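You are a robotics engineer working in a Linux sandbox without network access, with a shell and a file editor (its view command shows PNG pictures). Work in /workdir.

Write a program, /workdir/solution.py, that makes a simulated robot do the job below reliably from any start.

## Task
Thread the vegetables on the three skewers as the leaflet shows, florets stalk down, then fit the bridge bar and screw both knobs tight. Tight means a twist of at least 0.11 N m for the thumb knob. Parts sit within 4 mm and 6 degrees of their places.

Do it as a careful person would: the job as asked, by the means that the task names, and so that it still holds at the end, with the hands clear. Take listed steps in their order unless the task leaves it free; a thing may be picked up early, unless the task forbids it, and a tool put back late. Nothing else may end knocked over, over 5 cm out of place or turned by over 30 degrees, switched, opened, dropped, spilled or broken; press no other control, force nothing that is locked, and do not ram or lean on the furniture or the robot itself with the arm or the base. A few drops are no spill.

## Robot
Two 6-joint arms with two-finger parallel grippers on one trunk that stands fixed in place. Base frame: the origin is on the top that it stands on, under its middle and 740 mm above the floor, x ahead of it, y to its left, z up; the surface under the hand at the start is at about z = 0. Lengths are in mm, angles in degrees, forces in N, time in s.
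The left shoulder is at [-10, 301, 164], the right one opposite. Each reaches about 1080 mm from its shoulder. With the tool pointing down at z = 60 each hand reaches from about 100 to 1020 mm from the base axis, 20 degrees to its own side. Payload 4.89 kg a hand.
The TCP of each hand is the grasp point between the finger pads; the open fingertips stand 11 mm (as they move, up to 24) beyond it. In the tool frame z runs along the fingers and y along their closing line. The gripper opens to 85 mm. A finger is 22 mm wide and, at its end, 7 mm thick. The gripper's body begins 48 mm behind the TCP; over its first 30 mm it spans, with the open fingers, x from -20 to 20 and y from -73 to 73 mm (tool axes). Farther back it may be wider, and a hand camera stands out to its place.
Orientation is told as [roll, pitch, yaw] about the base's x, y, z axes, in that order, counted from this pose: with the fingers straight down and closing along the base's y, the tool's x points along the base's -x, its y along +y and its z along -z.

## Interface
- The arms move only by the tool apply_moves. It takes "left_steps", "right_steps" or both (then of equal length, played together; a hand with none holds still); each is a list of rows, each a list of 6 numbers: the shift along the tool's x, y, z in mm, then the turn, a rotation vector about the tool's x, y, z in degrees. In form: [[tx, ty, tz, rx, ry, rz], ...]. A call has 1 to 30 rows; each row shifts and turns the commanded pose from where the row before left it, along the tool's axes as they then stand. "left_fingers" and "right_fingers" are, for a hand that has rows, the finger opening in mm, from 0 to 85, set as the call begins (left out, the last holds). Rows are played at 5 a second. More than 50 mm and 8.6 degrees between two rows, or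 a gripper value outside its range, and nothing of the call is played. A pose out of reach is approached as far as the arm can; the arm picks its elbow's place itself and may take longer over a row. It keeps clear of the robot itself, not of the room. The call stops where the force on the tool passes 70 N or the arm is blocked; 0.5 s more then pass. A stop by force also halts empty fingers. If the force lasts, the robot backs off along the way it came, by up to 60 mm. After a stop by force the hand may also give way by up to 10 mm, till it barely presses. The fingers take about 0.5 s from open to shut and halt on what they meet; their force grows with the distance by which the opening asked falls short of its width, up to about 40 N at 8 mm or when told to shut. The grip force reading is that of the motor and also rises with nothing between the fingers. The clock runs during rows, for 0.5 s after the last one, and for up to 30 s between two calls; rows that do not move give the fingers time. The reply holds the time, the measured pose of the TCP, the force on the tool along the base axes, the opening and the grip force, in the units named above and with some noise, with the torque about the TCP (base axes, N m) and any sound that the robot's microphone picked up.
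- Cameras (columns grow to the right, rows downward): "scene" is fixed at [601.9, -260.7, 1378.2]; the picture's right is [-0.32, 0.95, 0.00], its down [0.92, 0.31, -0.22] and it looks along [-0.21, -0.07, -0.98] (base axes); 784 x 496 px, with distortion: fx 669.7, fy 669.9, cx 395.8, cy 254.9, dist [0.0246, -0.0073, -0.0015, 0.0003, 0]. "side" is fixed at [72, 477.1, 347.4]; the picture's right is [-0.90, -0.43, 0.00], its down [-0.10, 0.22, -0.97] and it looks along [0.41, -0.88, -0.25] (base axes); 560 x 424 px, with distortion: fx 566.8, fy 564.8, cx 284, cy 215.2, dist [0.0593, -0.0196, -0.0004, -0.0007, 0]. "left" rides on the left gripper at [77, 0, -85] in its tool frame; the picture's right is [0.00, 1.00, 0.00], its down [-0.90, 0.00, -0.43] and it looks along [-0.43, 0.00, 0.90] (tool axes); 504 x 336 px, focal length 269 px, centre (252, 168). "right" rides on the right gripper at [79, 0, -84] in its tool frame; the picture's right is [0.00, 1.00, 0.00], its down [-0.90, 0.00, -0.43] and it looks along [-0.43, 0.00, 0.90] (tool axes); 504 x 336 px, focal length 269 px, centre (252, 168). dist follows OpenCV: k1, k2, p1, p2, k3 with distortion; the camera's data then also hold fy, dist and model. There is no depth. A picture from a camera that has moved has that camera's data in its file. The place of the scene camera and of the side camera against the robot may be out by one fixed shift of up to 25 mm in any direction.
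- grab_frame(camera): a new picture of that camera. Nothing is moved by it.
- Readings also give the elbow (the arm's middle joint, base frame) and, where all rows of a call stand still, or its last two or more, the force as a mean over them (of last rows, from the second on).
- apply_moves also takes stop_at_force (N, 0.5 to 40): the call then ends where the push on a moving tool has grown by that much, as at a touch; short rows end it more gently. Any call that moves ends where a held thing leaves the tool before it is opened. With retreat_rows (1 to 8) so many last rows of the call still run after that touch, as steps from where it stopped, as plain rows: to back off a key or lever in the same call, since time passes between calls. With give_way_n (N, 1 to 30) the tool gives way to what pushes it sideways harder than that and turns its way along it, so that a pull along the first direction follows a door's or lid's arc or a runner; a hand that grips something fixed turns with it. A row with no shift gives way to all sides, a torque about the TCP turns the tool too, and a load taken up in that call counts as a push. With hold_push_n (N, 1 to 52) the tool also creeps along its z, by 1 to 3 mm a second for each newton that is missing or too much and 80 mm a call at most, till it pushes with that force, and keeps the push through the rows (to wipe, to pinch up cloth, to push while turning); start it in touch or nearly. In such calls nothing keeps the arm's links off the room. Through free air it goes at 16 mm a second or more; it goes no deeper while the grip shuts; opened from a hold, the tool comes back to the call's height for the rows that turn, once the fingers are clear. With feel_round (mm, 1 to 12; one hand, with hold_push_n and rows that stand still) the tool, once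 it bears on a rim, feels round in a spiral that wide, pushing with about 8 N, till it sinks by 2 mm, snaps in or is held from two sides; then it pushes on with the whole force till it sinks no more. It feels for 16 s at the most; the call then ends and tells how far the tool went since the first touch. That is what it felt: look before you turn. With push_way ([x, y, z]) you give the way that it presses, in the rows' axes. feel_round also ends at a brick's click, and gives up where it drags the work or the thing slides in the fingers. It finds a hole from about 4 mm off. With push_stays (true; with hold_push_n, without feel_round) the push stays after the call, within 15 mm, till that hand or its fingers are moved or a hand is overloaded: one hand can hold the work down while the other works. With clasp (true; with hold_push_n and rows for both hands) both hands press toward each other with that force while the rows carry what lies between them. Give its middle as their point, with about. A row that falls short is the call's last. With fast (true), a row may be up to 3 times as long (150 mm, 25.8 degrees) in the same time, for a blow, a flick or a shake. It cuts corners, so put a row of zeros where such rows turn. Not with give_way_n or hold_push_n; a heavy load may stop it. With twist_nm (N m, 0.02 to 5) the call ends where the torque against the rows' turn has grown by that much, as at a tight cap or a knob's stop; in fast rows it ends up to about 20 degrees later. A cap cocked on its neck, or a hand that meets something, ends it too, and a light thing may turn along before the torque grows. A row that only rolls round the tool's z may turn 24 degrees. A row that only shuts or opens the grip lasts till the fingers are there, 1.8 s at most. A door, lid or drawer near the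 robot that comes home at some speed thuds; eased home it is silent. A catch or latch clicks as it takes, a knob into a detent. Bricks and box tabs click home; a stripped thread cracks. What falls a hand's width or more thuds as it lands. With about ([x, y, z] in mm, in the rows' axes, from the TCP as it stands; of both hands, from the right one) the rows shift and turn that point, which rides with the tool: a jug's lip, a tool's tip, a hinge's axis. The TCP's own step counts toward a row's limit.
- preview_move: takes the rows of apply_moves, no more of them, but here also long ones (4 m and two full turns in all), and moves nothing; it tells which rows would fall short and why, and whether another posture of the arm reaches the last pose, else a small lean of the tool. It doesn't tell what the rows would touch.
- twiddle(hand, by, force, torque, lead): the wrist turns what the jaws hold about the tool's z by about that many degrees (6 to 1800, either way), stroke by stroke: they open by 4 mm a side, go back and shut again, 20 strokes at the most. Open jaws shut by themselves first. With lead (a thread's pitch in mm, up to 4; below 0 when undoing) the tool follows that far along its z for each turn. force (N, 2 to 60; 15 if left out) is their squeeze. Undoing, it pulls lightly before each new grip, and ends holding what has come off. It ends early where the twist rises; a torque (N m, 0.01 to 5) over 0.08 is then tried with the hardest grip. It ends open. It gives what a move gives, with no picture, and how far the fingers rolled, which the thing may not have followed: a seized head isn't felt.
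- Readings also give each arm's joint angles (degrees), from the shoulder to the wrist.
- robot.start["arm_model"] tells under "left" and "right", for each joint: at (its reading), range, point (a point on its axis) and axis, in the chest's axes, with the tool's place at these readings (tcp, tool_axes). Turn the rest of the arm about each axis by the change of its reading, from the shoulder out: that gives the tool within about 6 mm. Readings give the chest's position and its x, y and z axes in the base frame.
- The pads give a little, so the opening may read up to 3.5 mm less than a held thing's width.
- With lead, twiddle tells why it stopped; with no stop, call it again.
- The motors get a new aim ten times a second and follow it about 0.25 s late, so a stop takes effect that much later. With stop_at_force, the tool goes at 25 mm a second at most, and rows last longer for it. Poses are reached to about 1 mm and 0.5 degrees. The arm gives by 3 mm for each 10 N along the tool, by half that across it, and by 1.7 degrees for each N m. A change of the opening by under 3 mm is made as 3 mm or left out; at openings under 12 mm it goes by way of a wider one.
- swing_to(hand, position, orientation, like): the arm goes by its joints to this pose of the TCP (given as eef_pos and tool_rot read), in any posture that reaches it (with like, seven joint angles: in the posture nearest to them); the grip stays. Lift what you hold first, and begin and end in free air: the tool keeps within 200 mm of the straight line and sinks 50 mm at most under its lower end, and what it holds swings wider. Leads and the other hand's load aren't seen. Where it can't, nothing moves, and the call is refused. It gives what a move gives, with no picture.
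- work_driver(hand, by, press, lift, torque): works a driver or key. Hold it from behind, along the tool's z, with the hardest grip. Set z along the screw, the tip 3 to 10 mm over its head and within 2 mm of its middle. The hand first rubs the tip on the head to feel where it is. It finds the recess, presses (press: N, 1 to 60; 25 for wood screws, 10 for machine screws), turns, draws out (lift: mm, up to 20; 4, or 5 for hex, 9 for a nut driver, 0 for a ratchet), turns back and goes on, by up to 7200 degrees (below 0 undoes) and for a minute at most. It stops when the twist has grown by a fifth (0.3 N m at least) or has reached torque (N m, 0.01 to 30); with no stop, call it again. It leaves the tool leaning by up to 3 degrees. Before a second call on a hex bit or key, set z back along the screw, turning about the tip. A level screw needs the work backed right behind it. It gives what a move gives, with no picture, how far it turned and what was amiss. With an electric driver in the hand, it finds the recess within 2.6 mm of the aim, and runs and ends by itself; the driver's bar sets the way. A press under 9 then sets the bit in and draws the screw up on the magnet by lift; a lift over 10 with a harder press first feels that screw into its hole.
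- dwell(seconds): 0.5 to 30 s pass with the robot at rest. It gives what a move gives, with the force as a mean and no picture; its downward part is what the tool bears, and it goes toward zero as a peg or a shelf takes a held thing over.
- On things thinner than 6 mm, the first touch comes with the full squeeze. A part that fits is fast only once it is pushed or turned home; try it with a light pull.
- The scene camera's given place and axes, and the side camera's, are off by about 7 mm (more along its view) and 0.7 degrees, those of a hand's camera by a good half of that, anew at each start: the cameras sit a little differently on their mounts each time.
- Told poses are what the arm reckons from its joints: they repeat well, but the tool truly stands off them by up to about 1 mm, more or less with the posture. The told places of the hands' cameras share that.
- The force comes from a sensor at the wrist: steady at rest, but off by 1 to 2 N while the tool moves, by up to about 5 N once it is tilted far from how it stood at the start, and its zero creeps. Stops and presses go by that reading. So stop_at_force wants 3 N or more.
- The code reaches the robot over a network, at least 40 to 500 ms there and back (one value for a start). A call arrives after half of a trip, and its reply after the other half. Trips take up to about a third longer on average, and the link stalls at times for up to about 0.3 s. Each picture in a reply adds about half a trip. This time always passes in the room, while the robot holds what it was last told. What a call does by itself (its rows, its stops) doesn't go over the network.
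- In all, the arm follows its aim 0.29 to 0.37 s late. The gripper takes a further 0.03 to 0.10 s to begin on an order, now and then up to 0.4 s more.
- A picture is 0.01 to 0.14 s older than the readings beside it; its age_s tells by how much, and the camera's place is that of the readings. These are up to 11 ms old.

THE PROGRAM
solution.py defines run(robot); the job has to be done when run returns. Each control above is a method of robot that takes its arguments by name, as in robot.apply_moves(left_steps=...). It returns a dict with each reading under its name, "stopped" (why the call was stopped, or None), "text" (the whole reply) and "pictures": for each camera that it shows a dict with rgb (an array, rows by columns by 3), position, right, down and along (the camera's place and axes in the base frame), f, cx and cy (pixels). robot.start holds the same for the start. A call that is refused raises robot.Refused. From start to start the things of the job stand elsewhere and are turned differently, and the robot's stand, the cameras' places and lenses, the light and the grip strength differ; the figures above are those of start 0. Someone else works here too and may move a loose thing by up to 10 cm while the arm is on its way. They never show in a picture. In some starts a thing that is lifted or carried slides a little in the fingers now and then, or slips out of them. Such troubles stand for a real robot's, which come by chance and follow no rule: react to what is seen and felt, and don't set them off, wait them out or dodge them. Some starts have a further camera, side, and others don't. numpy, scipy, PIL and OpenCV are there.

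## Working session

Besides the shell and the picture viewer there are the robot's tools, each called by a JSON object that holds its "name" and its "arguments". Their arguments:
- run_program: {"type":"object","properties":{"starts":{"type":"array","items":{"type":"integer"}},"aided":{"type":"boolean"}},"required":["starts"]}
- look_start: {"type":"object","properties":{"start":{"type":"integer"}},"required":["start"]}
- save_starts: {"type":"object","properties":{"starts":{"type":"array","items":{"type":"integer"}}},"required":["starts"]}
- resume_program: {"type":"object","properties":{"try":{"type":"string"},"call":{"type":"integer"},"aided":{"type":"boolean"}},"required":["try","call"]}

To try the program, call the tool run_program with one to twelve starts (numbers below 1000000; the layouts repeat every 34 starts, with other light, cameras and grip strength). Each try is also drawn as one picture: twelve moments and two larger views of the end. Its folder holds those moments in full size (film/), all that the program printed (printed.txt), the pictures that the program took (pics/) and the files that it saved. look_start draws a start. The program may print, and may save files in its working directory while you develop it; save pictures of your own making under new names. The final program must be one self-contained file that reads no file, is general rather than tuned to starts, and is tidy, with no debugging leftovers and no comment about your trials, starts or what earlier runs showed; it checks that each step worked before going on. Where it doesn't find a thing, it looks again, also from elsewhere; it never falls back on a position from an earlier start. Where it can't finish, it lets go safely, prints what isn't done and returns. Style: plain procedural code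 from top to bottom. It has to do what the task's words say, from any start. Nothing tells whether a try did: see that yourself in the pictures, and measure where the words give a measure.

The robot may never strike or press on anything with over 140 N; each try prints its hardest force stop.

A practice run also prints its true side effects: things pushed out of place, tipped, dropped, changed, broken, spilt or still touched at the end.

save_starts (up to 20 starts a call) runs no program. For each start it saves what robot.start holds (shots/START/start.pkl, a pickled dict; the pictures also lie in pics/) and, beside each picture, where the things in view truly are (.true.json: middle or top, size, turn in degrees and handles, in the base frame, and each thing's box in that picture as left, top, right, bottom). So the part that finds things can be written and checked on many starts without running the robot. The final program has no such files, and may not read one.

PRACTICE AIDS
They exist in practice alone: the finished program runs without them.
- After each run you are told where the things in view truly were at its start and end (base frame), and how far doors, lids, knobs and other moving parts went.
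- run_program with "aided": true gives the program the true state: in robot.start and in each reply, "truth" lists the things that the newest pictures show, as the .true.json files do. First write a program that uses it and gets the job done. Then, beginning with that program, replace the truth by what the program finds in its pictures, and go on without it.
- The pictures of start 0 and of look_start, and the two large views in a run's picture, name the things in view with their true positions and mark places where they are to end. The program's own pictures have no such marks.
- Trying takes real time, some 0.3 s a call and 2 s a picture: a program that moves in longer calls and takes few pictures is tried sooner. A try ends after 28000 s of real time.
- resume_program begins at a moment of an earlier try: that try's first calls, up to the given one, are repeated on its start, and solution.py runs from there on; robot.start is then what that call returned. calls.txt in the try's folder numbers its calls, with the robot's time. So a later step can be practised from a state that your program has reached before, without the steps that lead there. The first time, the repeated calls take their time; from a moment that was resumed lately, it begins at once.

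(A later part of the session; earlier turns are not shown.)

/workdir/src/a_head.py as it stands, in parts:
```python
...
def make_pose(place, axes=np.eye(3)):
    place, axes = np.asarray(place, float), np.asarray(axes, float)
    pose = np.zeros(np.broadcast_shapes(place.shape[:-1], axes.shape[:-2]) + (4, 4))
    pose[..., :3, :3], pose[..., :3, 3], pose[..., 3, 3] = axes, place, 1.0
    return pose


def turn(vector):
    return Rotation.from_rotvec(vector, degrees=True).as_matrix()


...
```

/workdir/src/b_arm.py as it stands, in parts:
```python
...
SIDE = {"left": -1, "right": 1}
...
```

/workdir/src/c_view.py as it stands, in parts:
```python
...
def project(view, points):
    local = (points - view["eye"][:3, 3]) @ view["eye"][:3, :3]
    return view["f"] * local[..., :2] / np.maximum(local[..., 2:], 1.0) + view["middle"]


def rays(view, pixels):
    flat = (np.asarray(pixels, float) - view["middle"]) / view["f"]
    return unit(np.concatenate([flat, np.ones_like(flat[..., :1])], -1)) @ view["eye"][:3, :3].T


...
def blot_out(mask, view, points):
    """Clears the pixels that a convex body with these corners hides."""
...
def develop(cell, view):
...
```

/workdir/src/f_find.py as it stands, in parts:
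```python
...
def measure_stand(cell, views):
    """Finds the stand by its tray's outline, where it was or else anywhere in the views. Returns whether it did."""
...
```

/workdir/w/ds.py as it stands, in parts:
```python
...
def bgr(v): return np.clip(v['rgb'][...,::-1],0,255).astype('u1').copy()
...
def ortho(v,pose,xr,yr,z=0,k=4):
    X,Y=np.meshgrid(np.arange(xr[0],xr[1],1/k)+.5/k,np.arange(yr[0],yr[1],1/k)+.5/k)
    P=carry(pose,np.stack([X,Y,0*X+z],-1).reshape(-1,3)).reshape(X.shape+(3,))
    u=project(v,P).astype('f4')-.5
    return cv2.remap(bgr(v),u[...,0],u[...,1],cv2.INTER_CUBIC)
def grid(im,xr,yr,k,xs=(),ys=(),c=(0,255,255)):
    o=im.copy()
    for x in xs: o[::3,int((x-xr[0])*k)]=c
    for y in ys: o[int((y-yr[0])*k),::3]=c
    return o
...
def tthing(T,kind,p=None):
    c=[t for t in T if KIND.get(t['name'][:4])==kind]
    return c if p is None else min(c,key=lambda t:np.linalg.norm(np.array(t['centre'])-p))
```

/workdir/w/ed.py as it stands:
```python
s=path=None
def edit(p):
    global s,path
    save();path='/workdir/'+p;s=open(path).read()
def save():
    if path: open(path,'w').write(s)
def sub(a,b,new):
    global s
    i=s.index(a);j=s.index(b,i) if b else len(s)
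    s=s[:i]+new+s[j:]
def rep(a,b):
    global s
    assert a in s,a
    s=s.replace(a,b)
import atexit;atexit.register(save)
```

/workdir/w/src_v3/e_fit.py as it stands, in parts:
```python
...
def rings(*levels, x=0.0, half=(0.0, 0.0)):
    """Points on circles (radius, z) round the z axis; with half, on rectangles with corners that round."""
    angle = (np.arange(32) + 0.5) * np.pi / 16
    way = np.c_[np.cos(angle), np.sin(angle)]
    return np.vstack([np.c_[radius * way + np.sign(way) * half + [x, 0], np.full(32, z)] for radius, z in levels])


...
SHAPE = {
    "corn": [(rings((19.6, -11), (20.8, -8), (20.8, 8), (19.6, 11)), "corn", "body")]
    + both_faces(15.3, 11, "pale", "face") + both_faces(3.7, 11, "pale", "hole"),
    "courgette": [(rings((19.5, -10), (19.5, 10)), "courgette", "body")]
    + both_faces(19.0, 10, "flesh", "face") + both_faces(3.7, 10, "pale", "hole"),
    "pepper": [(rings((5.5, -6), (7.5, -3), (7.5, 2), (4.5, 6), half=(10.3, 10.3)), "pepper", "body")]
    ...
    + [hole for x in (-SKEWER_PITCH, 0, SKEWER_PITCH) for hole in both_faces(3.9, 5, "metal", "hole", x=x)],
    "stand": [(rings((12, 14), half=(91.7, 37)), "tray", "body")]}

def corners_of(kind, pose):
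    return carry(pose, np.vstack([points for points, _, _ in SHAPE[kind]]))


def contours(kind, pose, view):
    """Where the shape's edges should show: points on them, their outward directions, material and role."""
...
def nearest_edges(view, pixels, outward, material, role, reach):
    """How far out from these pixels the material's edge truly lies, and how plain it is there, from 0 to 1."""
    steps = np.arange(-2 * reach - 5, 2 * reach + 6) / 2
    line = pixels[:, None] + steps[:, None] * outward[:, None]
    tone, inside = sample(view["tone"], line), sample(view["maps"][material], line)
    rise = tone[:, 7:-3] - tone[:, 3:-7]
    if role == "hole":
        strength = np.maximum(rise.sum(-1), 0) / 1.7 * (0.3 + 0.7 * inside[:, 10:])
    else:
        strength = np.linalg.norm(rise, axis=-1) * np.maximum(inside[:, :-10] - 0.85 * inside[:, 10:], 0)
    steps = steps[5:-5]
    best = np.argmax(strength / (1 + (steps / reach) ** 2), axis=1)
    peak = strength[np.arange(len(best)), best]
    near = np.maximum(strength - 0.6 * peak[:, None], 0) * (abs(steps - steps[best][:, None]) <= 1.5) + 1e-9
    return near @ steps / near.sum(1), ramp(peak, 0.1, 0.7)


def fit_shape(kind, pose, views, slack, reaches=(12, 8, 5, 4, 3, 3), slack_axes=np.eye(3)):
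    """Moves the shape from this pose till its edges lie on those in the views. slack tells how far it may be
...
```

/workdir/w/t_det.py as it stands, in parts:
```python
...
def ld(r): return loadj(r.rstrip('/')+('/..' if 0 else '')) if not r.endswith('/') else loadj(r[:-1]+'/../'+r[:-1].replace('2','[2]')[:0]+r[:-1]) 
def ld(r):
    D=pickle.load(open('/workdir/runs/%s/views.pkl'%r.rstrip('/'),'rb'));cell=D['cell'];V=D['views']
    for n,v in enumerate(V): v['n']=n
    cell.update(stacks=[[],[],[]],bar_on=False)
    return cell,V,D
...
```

{"name": "run_program", "arguments": {"starts": [30,5,3,14], "aided": true}}

```text
start 30: the program ran to its end; ended at 231 s after 168 calls; force stops 0; side effects: none; picture: runs/020_start30/film.png
truly, at the start (base frame, mm): roasting stand middle [372.0, -226.0, 62.0], turned -89.0 degrees; corn cob round middle [164.0, -179.0, 11.0], turned -101.0 degrees; pepper square middle [550.0, -582.0, 6.0], turned 126.0 degrees; courgette round middle [375.0, 117.0, 10.0], turned 27.0 degrees; cored floret middle [371.0, -365.0, 17.0], turned -65.0 degrees; courgette round middle [236.0, 106.0, 10.0], turned -146.0 degrees; cored floret middle [479.0, -347.0, 16.0], turned -131.0 degrees; corn cob round middle [231.0, -188.0, 11.0], turned 2.0 degrees; pepper square middle [198.0, -273.0, 6.0], turned -166.0 degrees; pepper square middle [603.0, -509.0, 6.0], turned 89.0 degrees; courgette round middle [493.0, -162.0, 10.0], turned -72.0 degrees; cored floret middle [142.0, -500.0, 16.0], turned 112.0 degrees; corn cob round middle [136.0, -64.0, 11.0], turned -77.0 degrees; bridge bar middle [466.0, -218.0, 5.0], turned -84.0 degrees; thumb knob middle [259.0, -300.0, 9.0], turned -132.0 degrees; thumb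 knob middle [261.0, -237.0, 9.0], turned 84.0 degrees
truly, at the end (base frame, mm): roasting stand middle [372.0, -226.0, 62.0], turned -90.0 degrees; corn cob round middle [164.0, -179.0, 11.0], turned -101.0 degrees; pepper square middle [550.0, -582.0, 6.0], turned 126.0 degrees; courgette round middle [375.0, 117.0, 10.0], turned 27.0 degrees; cored floret middle [371.0, -365.0, 17.0], turned -65.0 degrees; courgette round middle [236.0, 106.0, 10.0], turned -146.0 degrees; cored floret middle [479.0, -347.0, 16.0], turned -131.0 degrees; corn cob round middle [231.0, -188.0, 11.0], turned 2.0 degrees; pepper square middle [198.0, -273.0, 6.0], turned -166.0 degrees; pepper square middle [603.0, -509.0, 6.0], turned 89.0 degrees; courgette round middle [493.0, -162.0, 10.0], turned -72.0 degrees; cored floret middle [370.0, -160.0, 32.0], turned 100.0 degrees; corn cob round middle [136.0, -64.0, 11.0], turned -77.0 degrees; bridge bar middle [466.0, -218.0, 5.0], turned -84.0 degrees; thumb knob middle [259.0, -300.0, 9.0], turned -132.0 degrees; thumb knob middle [261.0, -237.0, 9.0], turned 84.0 degrees
  37.5]
 101   62    refused ['take'] right [ 153.9 -502.5   38.5]
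 101   62    refused ['take'] right [ 153.9 -502.5   38.5]
 101   62   take right FAILED [ 143.1 -499.1   16. ] tilt 0.0 yaw -16.1 w 53.9 0.0N F [-0.5, -1.8, 1.1]
 108   66    measure_stand [ 372.4 -224.7   -0. ] tilt 0.0 yaw -89.1 err [0.4 1.3 0. ] true tilt 0 yaw -89.0 v27
 108   66   look_round [([476.0, -351.0], 0.8, 0), ([143.0, -499.0], 0.87, 1), ([368.0, -363.0], 0.63, 0)]
 116   72    measure_part floret [ 143.3 -499.1   16. ] tilt 0.0 yaw -19.6 score 0.75 v[28, 29] err [1.3 0.9 0. ] true tilt 0 yaw 112.0
 118   73    refused ['take'] right [ 150.7 -502.5   39.6]
 118   74    refused ['take'] right [ 150.7 -502.5   39.6]
 118   74    refused ['take'] right [ 145.7 -501.1   31. ]
 118   74   take right FAILED [ 143.3 -499.1   16. ] tilt 0.0 yaw -19.6 w 53.9 0.1N F [-0.2, -2.1, 1.1]
 125   78    measure_stand [ 372.1 -224.4   -0. ] tilt 0.0 yaw -89.2 err [0.1 1.6 0. ] true tilt 0 yaw -89.0 v31
 125   78   look_round [([476.0, -351.0], 0.8, 0), ([143.0, -499.0], 0.87, 2), ([368.0, -363.0], 0.63, 0)]
 132   83    measure_part floret [ 143.3 -499.1   16. ] tilt 0.0 yaw -18.6 score 0.76 v[32, 33] err [1.3 0.9 0. ] true tilt 0 yaw 112.0
 142   89     STOP ['drag'] [ 158.9 -498.9   51.7] w 0.0 22.8N F [-1.2, -1.5, 4.0] stopped in row 14 (right hand): the force on the tool changed by as much as was asked; the commanded pose now lies on the row's line, as far
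 148   93    drag right to [ 223.3 -499.1   16. ]
 148   93   take right FAILED [ 223.3 -499.1   16. ] tilt 0.0 yaw -18.6 w 0.0 22.3N F [-1.2, -1.7, 0.0]
 154   97    measure_stand FAILED v35
 154   97   look_round [([476.0, -351.0], 0.8, 0), ([161.0, -504.0], 0.84, 0), ([368.0, -363.0], 0.63, 0)]
 154  100    refused ['examine'] right [ 204.5 -416.8   79.9]
 163  105    measure_part floret [ 160.7 -503.    16.4] tilt 52.5 yaw 93.2 score 0.71 v[36, 37] err [ 1.7  0.  -0.6] true tilt 56 yaw 104.0
 181  117   take right ok [-4.3  0.  15.4] askew 10.5 w 38.9 11.8N F [-1.0, -3.1, 0.8]
 185  120    slide_seen 0.3 of 44 v40 err [1.5 0.  1. ] true tilt 14 yaw 110.0
 185  120    measure_stand [ 371.7 -225.9    0. ] tilt 0.0 yaw -89.9 err [-0.3  0.1  0. ] true tilt 0 yaw -89.0 v40
 217  144    slide_seen 1.1 of 44 v41 err [1.7 0.2 1. ] true tilt 9 yaw 109.0
 222  149   enter True spin 180 aim [0. 0.] (-0.2,-0.1)0.3 (1.4,1.3)0.4 (-1.0,1.8)-0.3 (2.7,-1.5)4.0 (2.8,-1.7)6.6
 226  152    seen_on_skewer True v42 err [1.6 0.1 0. ] true tilt 0 yaw 100.0

start 5: the program ran to its end; ended at 227 s after 159 calls; force stops 0; side effects: none; picture: runs/020_start5/film.png
truly, at the start (base frame, mm): roasting stand middle [296.0, -193.0, 62.0], turned -85.0 degrees; corn cob round middle [448.0, 47.0, 17.0], turned 25.0 degrees; pepper square middle [168.0, -293.0, 6.0], turned 76.0 degrees; courgette round middle [192.0, -114.0, 10.0], turned 69.0 degrees; cored floret middle [139.0, -201.0, 16.0], turned 29.0 degrees; courgette round middle [215.0, 93.0, 18.0], turned -13.0 degrees; cored floret middle [61.0, -243.0, 16.0], turned -78.0 degrees; corn cob round middle [359.0, 86.0, 19.0], turned -55.0 degrees; pepper square middle [377.0, -545.0, 6.0], turned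 -103.0 degrees; pepper square middle [268.0, -343.0, 14.0], turned -83.0 degrees; courgette round middle [132.0, 10.0, 10.0], turned 151.0 degrees; cored floret middle [164.0, -380.0, 16.0], turned -120.0 degrees; corn cob round middle [190.0, 176.0, 11.0], turned -27.0 degrees; bridge bar middle [403.0, -190.0, 5.0], turned -86.0 degrees; thumb knob middle [120.0, -53.0, 9.0], turned 101.0 degrees; thumb knob middle [71.0, -116.0, 9.0], turned -93.0 degrees
truly, at the end (base frame, mm): roasting stand middle [287.0, -163.0, 62.0], turned -87.0 degrees; corn cob round middle [448.0, 47.0, 17.0], turned 25.0 degrees; pepper square middle [168.0, -293.0, 6.0], turned 76.0 degrees; courgette round middle [192.0, -114.0, 10.0], turned 69.0 degrees; cored floret middle [139.0, -201.0, 16.0], turned 29.0 degrees; courgette round middle [215.0, 93.0, 18.0], turned -13.0 degrees; cored floret middle [61.0, -243.0, 16.0], turned -78.0 degrees; corn cob round middle [359.0, 86.0, 19.0], turned -55.0 degrees; pepper square middle [377.0, -545.0, 6.0], turned -103.0 degrees; pepper square middle [268.0, -343.0, 14.0], turned -83.0 degrees; courgette round middle [132.0, 10.0, 10.0], turned 151.0 degrees; cored floret middle [284.0, -97.0, 32.0], turned -22.0 degrees; corn cob round middle [190.0, 176.0, 11.0], turned -27.0 degrees; bridge bar middle [403.0, -190.0, 5.0], turned -86.0 degrees; thumb knob middle [287.0, 162.0, 9.0], turned 131.0 degrees; thumb knob middle [71.0, -116.0, 9.0], turned -93.0 degrees
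] tilt 0.0 yaw -9.6 w 54.4 0.0N F [0.1, 0.3, -0.1]
  81   51    measure_stand [ 296.3 -193.1   -0. ] tilt 0.0 yaw -84.2 err [ 0.3 -0.1  0. ] true tilt 0 yaw -85.0 v19
  81   52   look_round [([137.0, -201.0], 0.82, 0), ([59.0, -243.0], 0.89, 0), ([165.0, -380.0], 0.83, 1)]
  89   58    measure_part floret [ 164.9 -380.5   16. ] tilt 0.0 yaw -14.9 score 0.72 v[20, 21] err [ 0.9 -0.5  0. ] true tilt 0 yaw -120.0
  92   60    refused ['take'] left [ 166.8 -379.8   30.9]
  92   60    refused ['take'] left [ 169.3 -378.9   31.1]
  92   60    refused ['take'] left [ 171.8 -378.    29.9]
 110   71   take left ok [ 6.9  0.  19.2] askew 42.0 w 38.1 10.0N F [0.7, 1.5, -0.7]
 115   76    slide_seen 0.0 of 1 v24 err [-0.4  0.9  1.2] true tilt 42 yaw -8.0
 115   76    measure_stand [ 286.5 -161.4    0. ] tilt 0.0 yaw -86.8 err [-0.5  1.6  0. ] true tilt 0 yaw -87.0 v24
 117   78    slide_seen 0.0 of 1 v25 err [0.2 0.9 0.5] true tilt 42 yaw -11.0
 117   78    measure_stand [ 286.2 -160.5    0. ] tilt 0.0 yaw -86.8 err [-0.8  2.5  0. ] true tilt 0 yaw -87.0 v25
 130   90    slide_seen 0.0 of 1 v26 err [ 0.1  1.2 -0. ] true tilt 2 yaw -20.0
 136   96   enter True spin 165 aim [0. 0.] (0.1,-0.1)6.7
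 141   99    seen_on_skewer True v27 err [-1.5  2.4  0. ] true tilt 0 yaw -22.0
 141   99  === knob on 1
 153  107    measure_part knob [120.1 -53.7   8.5] tilt 0.0 yaw 14.0 score 0.91 v[28, 29] err [ 0.1 -0.7 -0.5] true tilt 0 yaw 101.0
 171  117   take left ok [ 2.1 -0.  20.1] askew 19.6 w 26.9 24.6N F [-1.0, -0.1, -0.9]
 178  122    STOP ['put_down'] [291.8 162.2  28. ] w 26.9 24.5N F [-0.4, 0.9, 0.3] stopped in row 17 (left hand): the force on the tool changed by as much as was asked; the commanded pose now lies on the row's line, as far 
 181  124   put_down [291.7 162.3  98.4]
 188  128    measure_stand [ 287.2 -156.8    0. ] tilt 0.0 yaw -86.0 err [0.2 6.2 0. ] true tilt 0 yaw -87.0 v33
 188  128   look_round [([287.0, 162.0], 0.92, 0), ([74.0, -117.0], 0.81, 0), ([230.0, 246.0], 0.41, 0)]
 197  135    measure_part knob [286.6 162.    8.5] tilt 0.0 yaw -8.0 score 0.92 v[34, 35] err [ 0.6 -0.  -0.5] true tilt 0 yaw 131.0
 211  144   take left ok [ 0.1 -0.  18.6] askew 0.0 w 26.9 25.0N F [-0.3, 0.1, -0.7]
 216  148    STOP ['put_down'] [287.2 162.   26.8] w 26.9 24.2N F [-0.5, 0.2, 0.1] stopped in row 17 (left hand): the force on the tool changed by as much as was asked; the commanded pose now lies on the row's line, as far 
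 220  150   put_down [287.4 161.8  97.1]
knob ok

start 3: the program ran to its end; ended at 130 s after 75 calls; force stops 0; side effects: none; picture: runs/020_start3/film.png
truly, at the start (base frame, mm): roasting stand middle [345.0, -155.0, 62.0], turned -98.0 degrees; corn cob round middle [179.0, -93.0, 11.0], turned -121.0 degrees; pepper square middle [300.0, -349.0, 14.0], turned -86.0 degrees; courgette round middle [103.0, 1.0, 10.0], turned -115.0 degrees; cored floret middle [249.0, -436.0, 17.0], turned -101.0 degrees; courgette round middle [554.0, 217.0, 10.0], turned 179.0 degrees; cored floret middle [400.0, -482.0, 16.0], turned 40.0 degrees; corn cob round middle [530.0, 120.0, 11.0], turned -122.0 degrees; pepper square middle [164.0, -284.0, 6.0], turned -106.0 degrees; pepper square middle [493.0, -296.0, 12.0], turned -80.0 degrees; courgette round middle [321.0, 115.0, 18.0], turned -127.0 degrees; cored floret middle [362.0, -326.0, 24.0], turned -77.0 degrees; corn cob round middle [347.0, 47.0, 19.0], turned -75.0 degrees; bridge bar middle [477.0, -159.0, 5.0], turned -79.0 degrees; thumb knob middle [343.0, 205.0, 9.0], turned -117.0 degrees; thumb knob middle [212.0, -182.0, 9.0], turned 129.0 degrees
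truly, at the end (base frame, mm): roasting stand middle [345.0, -155.0, 62.0], turned -98.0 degrees; corn cob round middle [179.0, -93.0, 11.0], turned -121.0 degrees; pepper square middle [300.0, -349.0, 14.0], turned -86.0 degrees; courgette round middle [355.0, -90.0, 26.0], turned -19.0 degrees; cored floret middle [249.0, -436.0, 17.0], turned -101.0 degrees; courgette round middle [554.0, 217.0, 10.0], turned 179.0 degrees; cored floret middle [400.0, -482.0, 16.0], turned 40.0 degrees; corn cob round middle [530.0, 120.0, 11.0], turned -122.0 degrees; pepper square middle [164.0, -284.0, 6.0], turned -106.0 degrees; pepper square middle [493.0, -296.0, 12.0], turned -80.0 degrees; courgette round middle [321.0, 115.0, 18.0], turned -127.0 degrees; cored floret middle [362.0, -326.0, 24.0], turned -77.0 degrees; corn cob round middle [347.0, 47.0, 19.0], turned -75.0 degrees; bridge bar middle [477.0, -159.0, 5.0], turned -79.0 degrees; thumb knob middle [343.0, 205.0, 9.0], turned -117.0 degrees; thumb knob middle [212.0, -182.0, 9.0], turned 129.0 degrees
  61   35    measure_stand [ 345.1 -155.    -0. ] tilt 0.0 yaw -98.1 err [ 0.1 -0.   0. ] true tilt 0 yaw -98.0 v15
  61   35   learn_camera left True [0.9 2.2 2.1] [-0.09, 0.2, -0.12]
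  61   36  survey True wall -537.0 leaflets [[536.0, -348.0, 90.0], [579.0, 366.0, 522.0]] parts {'corn': 3, 'courgette': 3, 'pepper': 4, 'floret': 4, 'knob': 6, 'bar': 6}
[('courgette round', [103.0, 1.0, 10.0], 0)]
  61   36  === courgette on 0
  72   42    measure_part courgette [103.    1.4  10. ] tilt 0.0 yaw -8.5 score 0.76 v[16, 17] err [-0.   0.4  0. ] true tilt 0 yaw -115.0
  93   55   take left ok [ 4.9  0.  18.2] askew 42.1 w 38.4 9.9N F [1.3, 1.7, 1.5]
  97   59    slide_seen 0.0 of 0 v20 err [0.6 0.6 0.6] true tilt 42 yaw -16.0
  97   59    measure_stand [ 346.1 -154.5    0. ] tilt 0.0 yaw -97.5 err [1.1 0.5 0. ] true tilt 0 yaw -98.0 v20
 112   70    slide_seen 0.0 of 0 v21 err [-0.1  0.5 -0.5] true tilt 1 yaw -21.0
 119   76   enter True spin 180 aim [0. 0.] (-0.2,-0.4)6.9
 124   79    seen_on_skewer True v22 err [-0.3  0.9  0. ] true tilt 0 yaw -19.0

start 14: the program ran to its end; ended at 150 s after 111 calls; force stops 0; side effects: none; picture: runs/020_start14/film.png
truly, at the start (base frame, mm): roasting stand middle [361.0, -255.0, 62.0], turned -86.0 degrees; corn cob round middle [419.0, -96.0, 19.0], turned 61.0 degrees; pepper square middle [151.0, -506.0, 6.0], turned 114.0 degrees; courgette round middle [484.0, -149.0, 10.0], turned 177.0 degrees; cored floret middle [263.0, -268.0, 16.0], turned 15.0 degrees; courgette round middle [135.0, 40.0, 10.0], turned 51.0 degrees; cored floret middle [194.0, -336.0, 16.0], turned -99.0 degrees; corn cob round middle [207.0, -63.0, 11.0], turned 157.0 degrees; pepper square middle [416.0, -501.0, 14.0], turned -55.0 degrees; pepper square middle [365.0, -599.0, 6.0], turned 34.0 degrees; courgette round middle [494.0, 57.0, 14.0], turned -37.0 degrees; cored floret middle [547.0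, -531.0, 16.0], turned 126.0 degrees; corn cob round middle [418.0, 135.0, 11.0], turned -37.0 degrees; bridge bar middle [451.0, -285.0, 5.0], turned 88.0 degrees; thumb knob middle [203.0, -202.0, 9.0], turned 66.0 degrees; thumb knob middle [136.0, -179.0, 9.0], turned 112.0 degrees
truly, at the end (base frame, mm): roasting stand middle [361.0, -255.0, 62.0], turned -86.0 degrees; corn cob round middle [419.0, -96.0, 19.0], turned 61.0 degrees; pepper square middle [356.0, -190.0, 22.0], turned -176.0 degrees; courgette round middle [484.0, -149.0, 10.0], turned 177.0 degrees; cored floret middle [263.0, -268.0, 16.0], turned 15.0 degrees; courgette round middle [135.0, 40.0, 10.0], turned 51.0 degrees; cored floret middle [194.0, -336.0, 16.0], turned -99.0 degrees; corn cob round middle [207.0, -63.0, 11.0], turned 157.0 degrees; pepper square middle [416.0, -501.0, 14.0], turned -55.0 degrees; pepper square middle [365.0, -599.0, 6.0], turned 34.0 degrees; courgette round middle [494.0, 57.0, 14.0], turned -37.0 degrees; cored floret middle [547.0, -531.0, 16.0], turned 126.0 degrees; corn cob round middle [418.0, 135.0, 11.0], turned -37.0 degrees; bridge bar middle [451.0, -285.0, 5.0], turned 88.0 degrees; thumb knob middle [203.0, -202.0, 9.0], turned 66.0 degrees; thumb knob middle [136.0, -179.0, 9.0], turned 112.0 degrees
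  58   34    measure_stand [ 362.2 -256.1   -0. ] tilt 0.0 yaw -86.3 err [ 1.2 -1.1  0. ] true tilt 0 yaw -86.0 v16
  58   34   learn_camera left True [ 0.5 -3.2  2.4] [-0.08, 0.18, 0.3]
  58   34  survey True wall -645.0 leaflets [[540.0, -456.0, -36.0], [579.0, 264.0, 522.0]] parts {'corn': 3, 'courgette': 3, 'pepper': 4, 'floret': 4, 'knob': 6, 'bar': 6}
[('pepper square', [151.0, -506.0, 6.0], 0)]
  58   34  === pepper on 0
  83   51    measure_stand [ 360.9 -257.3   -0. ] tilt 0.0 yaw -86.3 err [-0.1 -2.3  0. ] true tilt 0 yaw -86.0 v22
  83   51   learn_camera right True [ 5.5 -4.1 -3.5] [0.01, -0.15, 0.45]
  91   56    measure_part pepper [ 151.7 -507.5    6. ] tilt 0.0 yaw 24.2 score 0.74 v[23, 24] err [ 0.7 -1.5 -0. ] true tilt 0 yaw 114.0
 108   68   take right ok [-3.4 -0.  21.4] askew -29.8 w 42.3 13.1N F [-1.2, 0.4, -0.4]
 112   71    slide_seen 1.0 of 59 v27 err [-0.5 -0.4  0.5] true tilt 30 yaw 179.0
 112   71    measure_stand [ 361.8 -258.1   -0. ] tilt 0.0 yaw -85.9 err [ 0.8 -3.1  0. ] true tilt 0 yaw -86.0 v27
 136   89    slide_seen 0.9 of 59 v28 err [-0.4  0.4  0.7] true tilt 1 yaw -176.0
 141   93   enter True spin 180 aim [0. 0.] (0.1,-0.6)0.4 (0.3,2.1)3.0 (-0.4,3.1)7.9
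 145   95    seen_on_skewer True v29 err [ 1.1 -2.3  0. ] true tilt 0 yaw -176.0
```

```bash
cd /workdir && cat > w/t1.py <<'E'
from t_det import *
def big(v,items):
    im=cv2.resize(bgr(v),None,fx=1.4,fy=1.4)
    im[cv2.resize(v['free'],im.shape[1::-1],interpolation=0)==0]//=2
    for kind,P in items:
        for pts,out,mat,role in contours(kind,P,v):
            px=project(v,pts);off,pl=nearest_edges(v,px,out,mat,role,4)
            for p,e,w in zip(px,px+out*off[:,None],pl):
                cv2.circle(im,tuple((p*1.4).astype(int).tolist()),1,(0,255,255),-1)
                if w>.3: cv2.circle(im,tuple((e*1.4).astype(int).tolist()),1,(0,0,255),-1)
    return im
ims=[]
for r,n in(('020_start14',27),('020_start5',25),('020_start3',19),('020_start5',23)):
    cell,V,D=ld(r);v=V[n];develop(cell,v)
    t=tthing(v['all'],'stand');items=[('stand',make_pose(t[0]['centre'][:2]+[0],turn([0,0,t[0]['yaw']])))] if t and n>24 else []
    h=V[n+1]['hold'];items.append((h['kind'],v['tool']@h['grip']))
    ims.append(big(v,items))
cv2.imwrite('w/a.png',np.vstack([np.hstack(ims[:2]),np.hstack(ims[2:])]))
E
python w/t1.py
```

```text
(no output)
```

View /workdir/w/a.png

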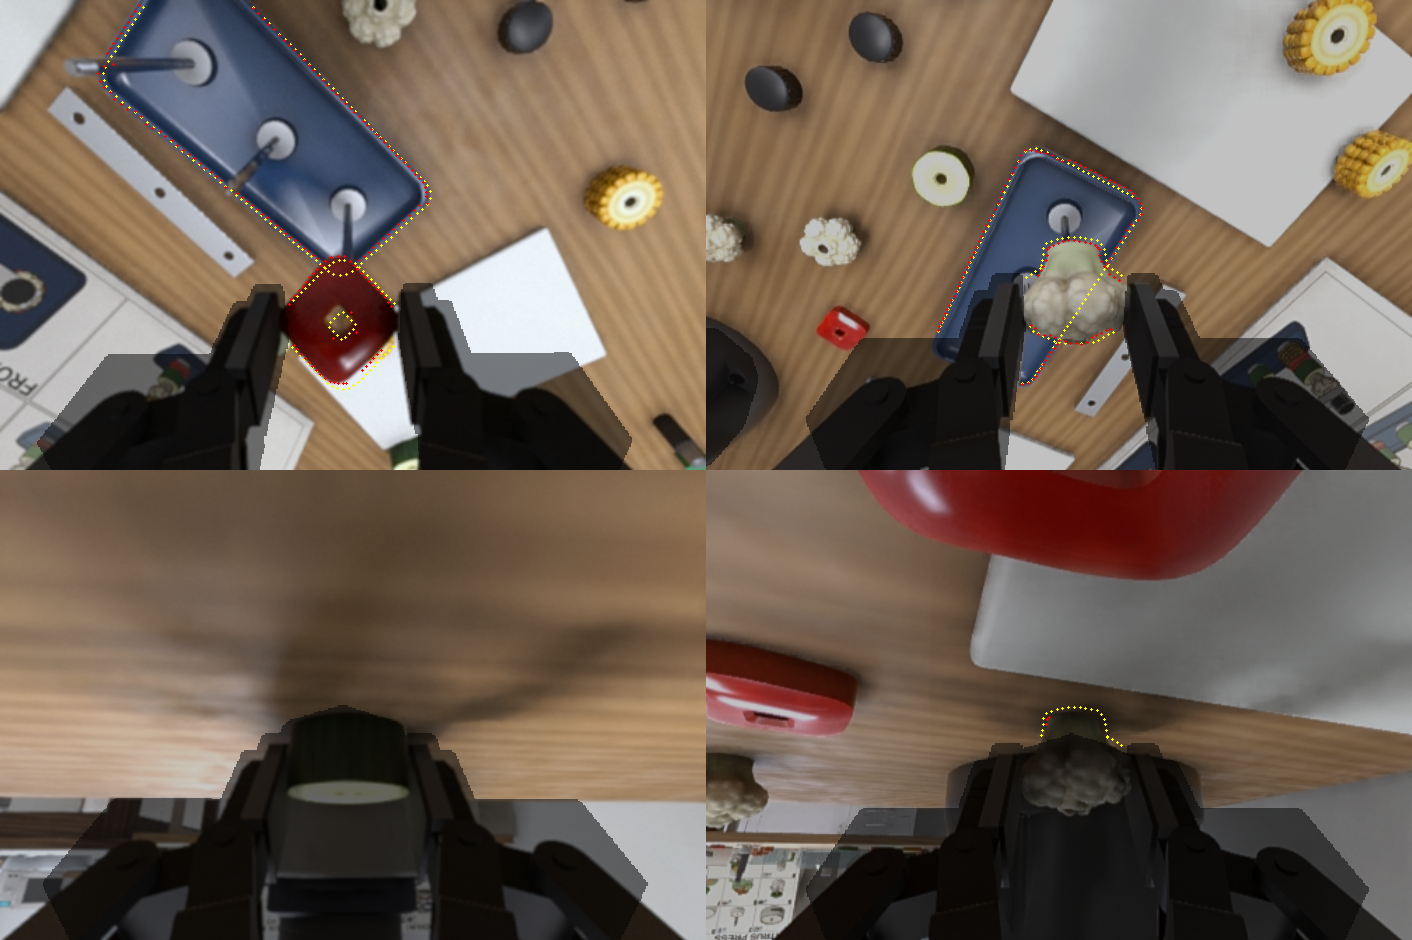

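```bash
cd /workdir && cat > w/t1.py <<'E'
from t_det import *
for r in ['020_start14','020_start30','020_start5','016_start13','016_start30','019_start7','019_start15']:
    cell,V,D=ld(r);print(r)
    for hand in SIDE:
        E=[]
        for v in V:
            if v['hand']!=hand or not v.get('all') or not('learn' in v['tag'] or 'sight' in v['tag']): continue
            develop(cell,v);t=tthing(v['all'],'stand')
            if not t: continue
            T=make_pose(t[0]['centre'][:2]+[0],turn([0,0,t[0]['yaw']]))
            c=dict(cell,stand=T,stacks=v['stacks'])
            if v['hold']: blot_out(v['free'],v,corners_of(v['hold']['kind'],v['tool']@v['hold']['grip']))
            if measure_stand(c,[v]):
                e=(c['stand']-T)[:3,3];E.append(('L' if 'learn' in v['tag'] else 'S',e[:2],(e@v['tool'][:3,:3])[:2]))
            for k in('maps','rgb','tone'): v.pop(k)
        for tag in 'LS':
            e=np.array([np.r_[b,c] for a,b,c in E if a==tag])
            if len(e): print('  ',hand,tag,len(e),'base mean',e[:,:2].mean(0).round(1),'sd',e[:,:2].std(0).round(1),'tool mean',e[:,2:].mean(0).round(1),'sd',e[:,2:].std(0).round(1))
E
python w/t1.py
```

```text
020_start14
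   left L 5 base mean [ 1.2 -1.2] sd [0.3 0.7] tool mean [-0.8 -1.1] sd [0.7 1.1]
   right L 6 base mean [ 0.  -2.2] sd [0.4 1.2] tool mean [ 0.4 -2.1] sd [0.8 1.1]
   right S 1 base mean [ 0.8 -3.1] sd [0. 0.] tool mean [ 1.8 -2.6] sd [0. 0.]
020_start30
   left L 6 base mean [ 0.2 -1. ] sd [0.4 1. ] tool mean [ 0.1 -1. ] sd [0.5 0.9]
   right L 6 base mean [-0.3 -0.7] sd [0.3 1. ] tool mean [ 0.5 -0.8] sd [0.4 0.9]
   right S 1 base mean [-0.3  0.1] sd [0. 0.] tool mean [0.3 0. ] sd [0. 0.]
020_start5
   left L 6 base mean [-0.1 -0.5] sd [0.5 1.1] tool mean [ 0.4 -0.5] sd [0.6 0.8]
   left S 2 base mean [-0.7  2.1] sd [0.1 0.5] tool mean [2.1 0.5] sd [0.5 0.1]
016_start13
   left L 1 base mean [-0.8  2.4] sd [0. 0.] tool mean [1.5 1.8] sd [0. 0.]
   right L 6 base mean [0.4 1.6] sd [0.3 1.3] tool mean [0.2 1.2] sd [1.2 1.1]
   right S 18 base mean [0.9 1.6] sd [0.8 1.1] tool mean [0.6 1.2] sd [1.4 1.1]
016_start30
   left L 6 base mean [ 0.3 -1.1] sd [0.5 1.1] tool mean [ 0.1 -1. ] sd [0.8 1. ]
   left S 6 base mean [ 1.1 -0.3] sd [0.7 0.7] tool mean [-0.2  1. ] sd [0.4 1. ]
   right L 6 base mean [0.4 0.2] sd [0.4 0.9] tool mean [-0.1 -0.1] sd [0.7 0.8]
   right S 7 base mean [ 0.6 -0.5] sd [0.4 0.8] tool mean [-0.5 -0.2] sd [0.2 1.1]
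019_start7
   left L 6 base mean [0.5 0.1] sd [0.5 1.2] tool mean [-0.1 -0. ] sd [0.7 1.1]
   right L 6 base mean [1.1 0.4] sd [0.2 1.3] tool mean [-0.5  0.2] sd [0.8 1.5]
019_start15
   left L 6 base mean [-0.6 -0.7] sd [0.4 1.1] tool mean [ 0.8 -0.6] sd [0.4 0.9]
   right L 6 base mean [-0.5  0.5] sd [0.2 1.3] tool mean [0.8 0.3] sd [0.6 1. ]
```

```bash
cd /workdir && cat > w/t1.py <<'E'
from t_det import *
rows=[]
for r in ['020_start14','020_start30','020_start5','016_start13','019_start32','019_start7','019_start15','019_start22','019_start2']:
    cell,V,D=ld(r)
    for hand in SIDE:
        vs=[v for v in V if v['hand']==hand and 'learn' in v['tag'] and v.get('all')][:6]
        if len(vs)<5: continue
        for v in vs: develop(cell,v)
        t=tthing(vs[0]['all'],'stand')[0];c=dict(cell,stand=make_pose(t['centre'][:2]+[0],turn([0,0,t['yaw']])),stacks=vs[0]['stacks'])
        measure_stand(c,vs);S=c['stand'];o=[]
        for v in vs:
            for pts,out,mat,role in contours('stand',S,v):
                px=project(v,pts);off,pl=nearest_edges(v,px,out,mat,role,5)
                w=rays(v,px+out*off[:,None]);hit=v['eye'][:3,3]+w*((14-v['eye'][2,3])/w[:,2:])
                L=(hit-S[:3,3])@S[:3,:3];W=w@S[:3,:3];M=(pts-S[:3,3])@S[:3,:3]
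                for l,ww,m,p in zip(L,W,M,pl):
                    if p<.5: continue
                    for ax,lim,other in((0,103.5,30),(1,48.8,85)):
                        if abs(m[ax])>lim and abs(m[1-ax])<other: rows.append((ax,np.sign(m[ax]),abs(l[ax])-abs(m[ax]),ww[ax]/-ww[2]*np.sign(m[ax]),len(rows)))
            c2=dict(c);measure_stand(c2,[v]);o.append(((c2['stand']-S)[:3,3]@S[:3,:3])[0])
        print(r,hand,np.round(o,1))
        for v in vs: [v.pop(k) for k in('maps','rgb','tone')]
R=np.array(rows)
for ax in(0,1):
    for lo in np.arange(-1,1,.2):
        m=(R[:,0]==ax)&(R[:,3]>lo)&(R[:,3]<=lo+.2)
        if m.sum()>10: print(ax,'slope %.1f'%(lo+.1),m.sum(),np.percentile(R[m,2],[25,50,75]).round(2))
E
python w/t1.py
```

```text
020_start14 left [ 0.8  0.5  0.8 -1.  -0.6]
020_start14 right [ 0.7  0.4  0.5  1.4 -1.7 -1.8]
020_start30 left [ 0.7 -0.   0.8  0.8 -1.3 -1.5]
020_start30 right [ 1.  -0.1  0.3  0.9 -1.2 -1.7]
020_start5 left [ 0.3  0.1  1.2  0.4 -1.8 -1.7]
016_start13 right [ 0.7  0.8  1.2  0.4 -1.7 -2.1]
019_start32 left [ 0.3  0.6  1.8  0.3 -0.9 -1.1]
019_start32 right [ 0.5  0.1  1.   1.  -1.1 -1.2]
019_start7 left [ 0.6  0.4  1.4  1.4 -1.4 -1.3]
019_start7 right [ 0.3  0.1  1.   1.6 -1.7 -2. ]
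019_start15 left [ 0.8  0.4  1.3  0.8 -1.5 -1.2]
019_start15 right [ 0.5  0.3  1.4  1.4 -2.  -1.5]
019_start22 left [ 0.2  0.5  1.3  0.  -1.6 -1.5]
019_start22 right [ 0.9  0.2  0.8  0.6 -1.7 -1.6]
019_start2 left [ 0.2  0.4  1.5  0.2 -1.6 -1.2]
019_start2 right [ 0.9 -0.1  0.8  1.6 -0.9 -1.4]
0 slope -0.1 114 [1.16 1.45 1.78]
0 slope 0.1 851 [0.42 1.12 1.64]
0 slope 0.3 658 [-0.94 -0.54 -0.02]
0 slope 0.5 360 [-1.16 -0.66 -0.14]
0 slope 0.7 326 [-0.69 -0.15  0.54]
0 slope 0.9 26 [-1.61 -0.25  2.88]
1 slope -0.3 41 [-1.29 -0.96 -0.66]
1 slope -0.1 3771 [-0.69 -0.37  0.11]
1 slope 0.3 1044 [-1.51 -1.14 -0.81]
1 slope 0.5 2262 [-1.31 -0.87 -0.2 ]
```

```bash
cd /workdir && cat > w/t1.py <<'E'
from t_det import *
cell,V,D=ld('019_start22');hand='left'
vs=[v for v in V if v['hand']==hand and 'learn' in v['tag'] and v.get('all')][:6]
for v in vs: develop(cell,v)
t=tthing(vs[0]['all'],'stand')[0];c=dict(cell,stand=make_pose(t['centre'][:2]+[0],turn([0,0,t['yaw']])),stacks=vs[0]['stacks'])
measure_stand(c,vs);S=c['stand'];ims=[]
for v in vs:
    xr,yr,k=(-118,118),(-22,22),6
    im=ortho(v,S,xr,yr,14,k);im=grid(np.clip(im*1.4,0,255).astype('u1'),xr,yr,k,(-103.7,103.7,-66,0,66),(0,))
    cv2.putText(im,str(((v['eye'][:3,3]-S[:3,3])@S[:3,:3]).round()),(400,20),0,.6,(255,255,255),2);ims.append(im[40:-40])
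cv2.imwrite('w/a.png',np.vstack(ims))
E
python w/t1.py
```

```text
(no output)
```

View /workdir/w/a.png

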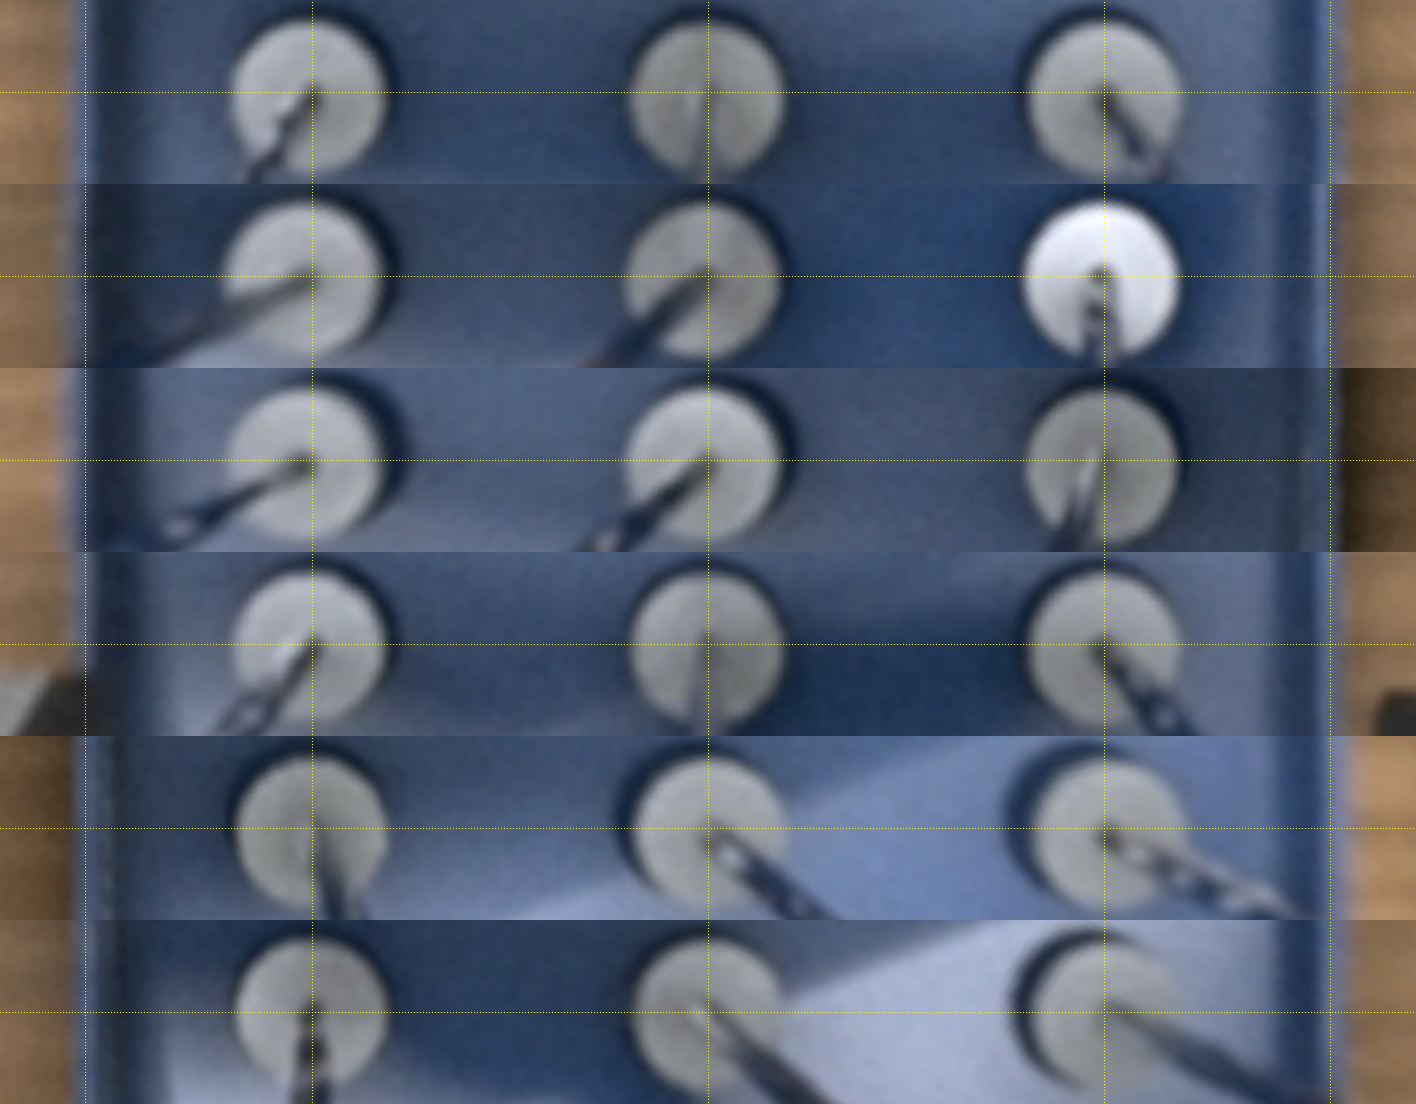

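```bash
cd /workdir && cat > w/e1.py <<'E'
from ed import *
edit('src/e_fit.py')
rep('''    else:
        strength = np.linalg.norm(rise, axis=-1) * np.maximum(inside[:, :-10] - 0.85 * inside[:, 10:], 0)
''','''    elif material == "tray":
        strength = np.maximum(rise[..., 0] - rise[..., 2], 0) * inside[:, :-10]
    else:
        strength = np.linalg.norm(rise, axis=-1) * np.maximum(inside[:, :-10] - 0.85 * inside[:, 10:], 0)
''')
rep("rings((12, 14), half=(91.7, 37))","rings((12, 14), half=(94.0, 38.0))")
E
cd w && python e1.py && cd .. && cat > w/t_tray.py <<'E'
from t_det import *
rows=[];O=[];CR=[]
hx,hy=np.abs(SHAPE['stand'][0][0][:,:2]).max(0);Z=SHAPE['stand'][0][0][0,2]
for r in ['020_start14','020_start30','016_start13','019_start32','019_start7','019_start22','019_start2']:
    cell,V,D=ld(r)
    for hand in SIDE:
        vs=[v for v in V if v['hand']==hand and 'learn' in v['tag'] and v.get('all')][:6]
        if len(vs)<6: continue
        for v in vs: develop(cell,v)
        t=tthing(vs[0]['all'],'stand')[0];c=dict(cell,stand=make_pose(t['centre'][:2]+[0],turn([0,0,t['yaw']])),stacks=vs[0]['stacks']);T=c['stand']
        measure_stand(c,vs);S=c['stand'];o=[]
        for v in vs:
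            for pts,out,mat,role in contours('stand',S,v):
                px=project(v,pts);off,pl=nearest_edges(v,px,out,mat,role,5)
                w=rays(v,px+out*off[:,None]);hit=v['eye'][:3,3]+w*((Z-v['eye'][2,3])/w[:,2:])
                L=(hit-S[:3,3])@S[:3,:3];W=w@S[:3,:3];M=(pts-S[:3,3])@S[:3,:3]
                for l,ww,m,p in zip(L,W,M,pl):
                    if p<.5: continue
                    for ax,lim,other in((0,hx-.2,30),(1,hy-.2,85)):
                        if abs(m[ax])>lim and abs(m[1-ax])<other: rows.append((ax,np.sign(m[ax]),abs(l[ax])-abs(m[ax]),ww[ax]/-ww[2]*np.sign(m[ax]),len(rows)))
                    if abs(m[0])>hx-5 and abs(m[1])>hy-5: CR.append((abs(l[:2])-abs(m[:2])).sum()*.707)
            c2=dict(c);measure_stand(c2,[v]);o.append(((c2['stand']-S)[:3,3]@S[:3,:3])[:2])
        O.append(o);print(r,hand,(S-T)[:2,3].round(1),'%.2f'%fit_shape('stand',S,vs,[.01]*6,(3,))[1]['all'])
        for v in vs: [v.pop(k) for k in('maps','rgb','tone')]
R=np.array(rows);print(np.mean(O,0).T.round(1),np.std(O,0).T.round(1),'corner',np.median(CR))
for ax in(0,1):
    for lo in np.arange(-1,1,.2):
        m=(R[:,0]==ax)&(R[:,3]>lo)&(R[:,3]<=lo+.2)
        if m.sum()>10: print(ax,'slope %.1f'%(lo+.1),m.sum(),np.percentile(R[m,2],[25,50,75]).round(2))
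E
python w/t_tray.py
```

```text
020_start14 right [ 0.5 -1.9] 0.91
020_start30 left [ 0.8 -0.6] 0.91
020_start30 right [ 0.2 -0.6] 0.91
016_start13 right [0.8 1.9] 0.92
019_start32 left [0.6 1.1] 0.91
019_start32 right [1.2 0.3] 0.92
019_start7 left [0.9 0.4] 0.91
019_start7 right [1.5 0.9] 0.93
019_start22 left [0.9 0.5] 0.89
019_start22 right [0.2 1.5] 0.92
019_start2 left [0. 1.] 0.90
019_start2 right [-1.4  1.5] 0.89
[[-0.  -0.6 -0.6 -0.   0.9  0.7]
 [-0.1  0.   0.   0.2 -0.1  0. ]] [[0.1 0.3 0.3 0.4 0.3 0.2]
 [0.1 0.1 0.1 0.2 0.2 0.2]] corner -1.109108155680167
0 slope -0.1 64 [-1.01 -0.8  -0.56]
0 slope 0.1 677 [-0.93 -0.73 -0.43]
0 slope 0.3 464 [-0.6  -0.27 -0.07]
0 slope 0.5 265 [-0.28  0.23  0.63]
0 slope 0.7 223 [0.03 0.65 1.03]
0 slope 0.9 57 [-0.34  0.25  1.37]
1 slope -0.3 41 [0.09 0.16 0.25]
1 slope -0.1 2853 [0.2  0.36 0.5 ]
1 slope 0.3 465 [0.37 0.52 0.73]
1 slope 0.5 2020 [0.46 0.77 1.06]
```

```bash
cd /workdir && sed -i 's/rings((12, 14), half=(94.0, 38.0))/rings((14.5, 15.7), half=(90.8, 35.8))/' src/e_fit.py && python w/t_tray.py | tail -18
```

```text
019_start7 right [1.1 0.8] 0.96
019_start22 left [0.8 0.5] 0.96
019_start22 right [-0.1  1.5] 0.97
019_start2 left [-0.2  1. ] 0.96
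019_start2 right [-1.8  1.2] 0.96
[[-0.1 -0.3  0.  -0.1  0.2  0.2]
 [-0.1  0.1  0.1  0.  -0.1  0.1]] [[0.2 0.2 0.2 0.3 0.2 0.2]
 [0.1 0.1 0.1 0.2 0.1 0.2]] corner -0.29718541678832566
0 slope -0.1 63 [-0.24 -0.13  0.06]
0 slope 0.1 667 [-0.39 -0.15  0.05]
0 slope 0.3 454 [-0.52 -0.17  0.05]
0 slope 0.5 273 [-0.56  0.03  0.36]
0 slope 0.7 235 [-0.6   0.02  0.46]
0 slope 0.9 58 [-1.01 -0.26  0.57]
1 slope -0.3 41 [-0.15 -0.1  -0.01]
1 slope -0.1 2865 [-0.2   0.    0.19]
1 slope 0.3 466 [-0.27 -0.14  0.04]
1 slope 0.5 2016 [-0.31 -0.06  0.19]
```

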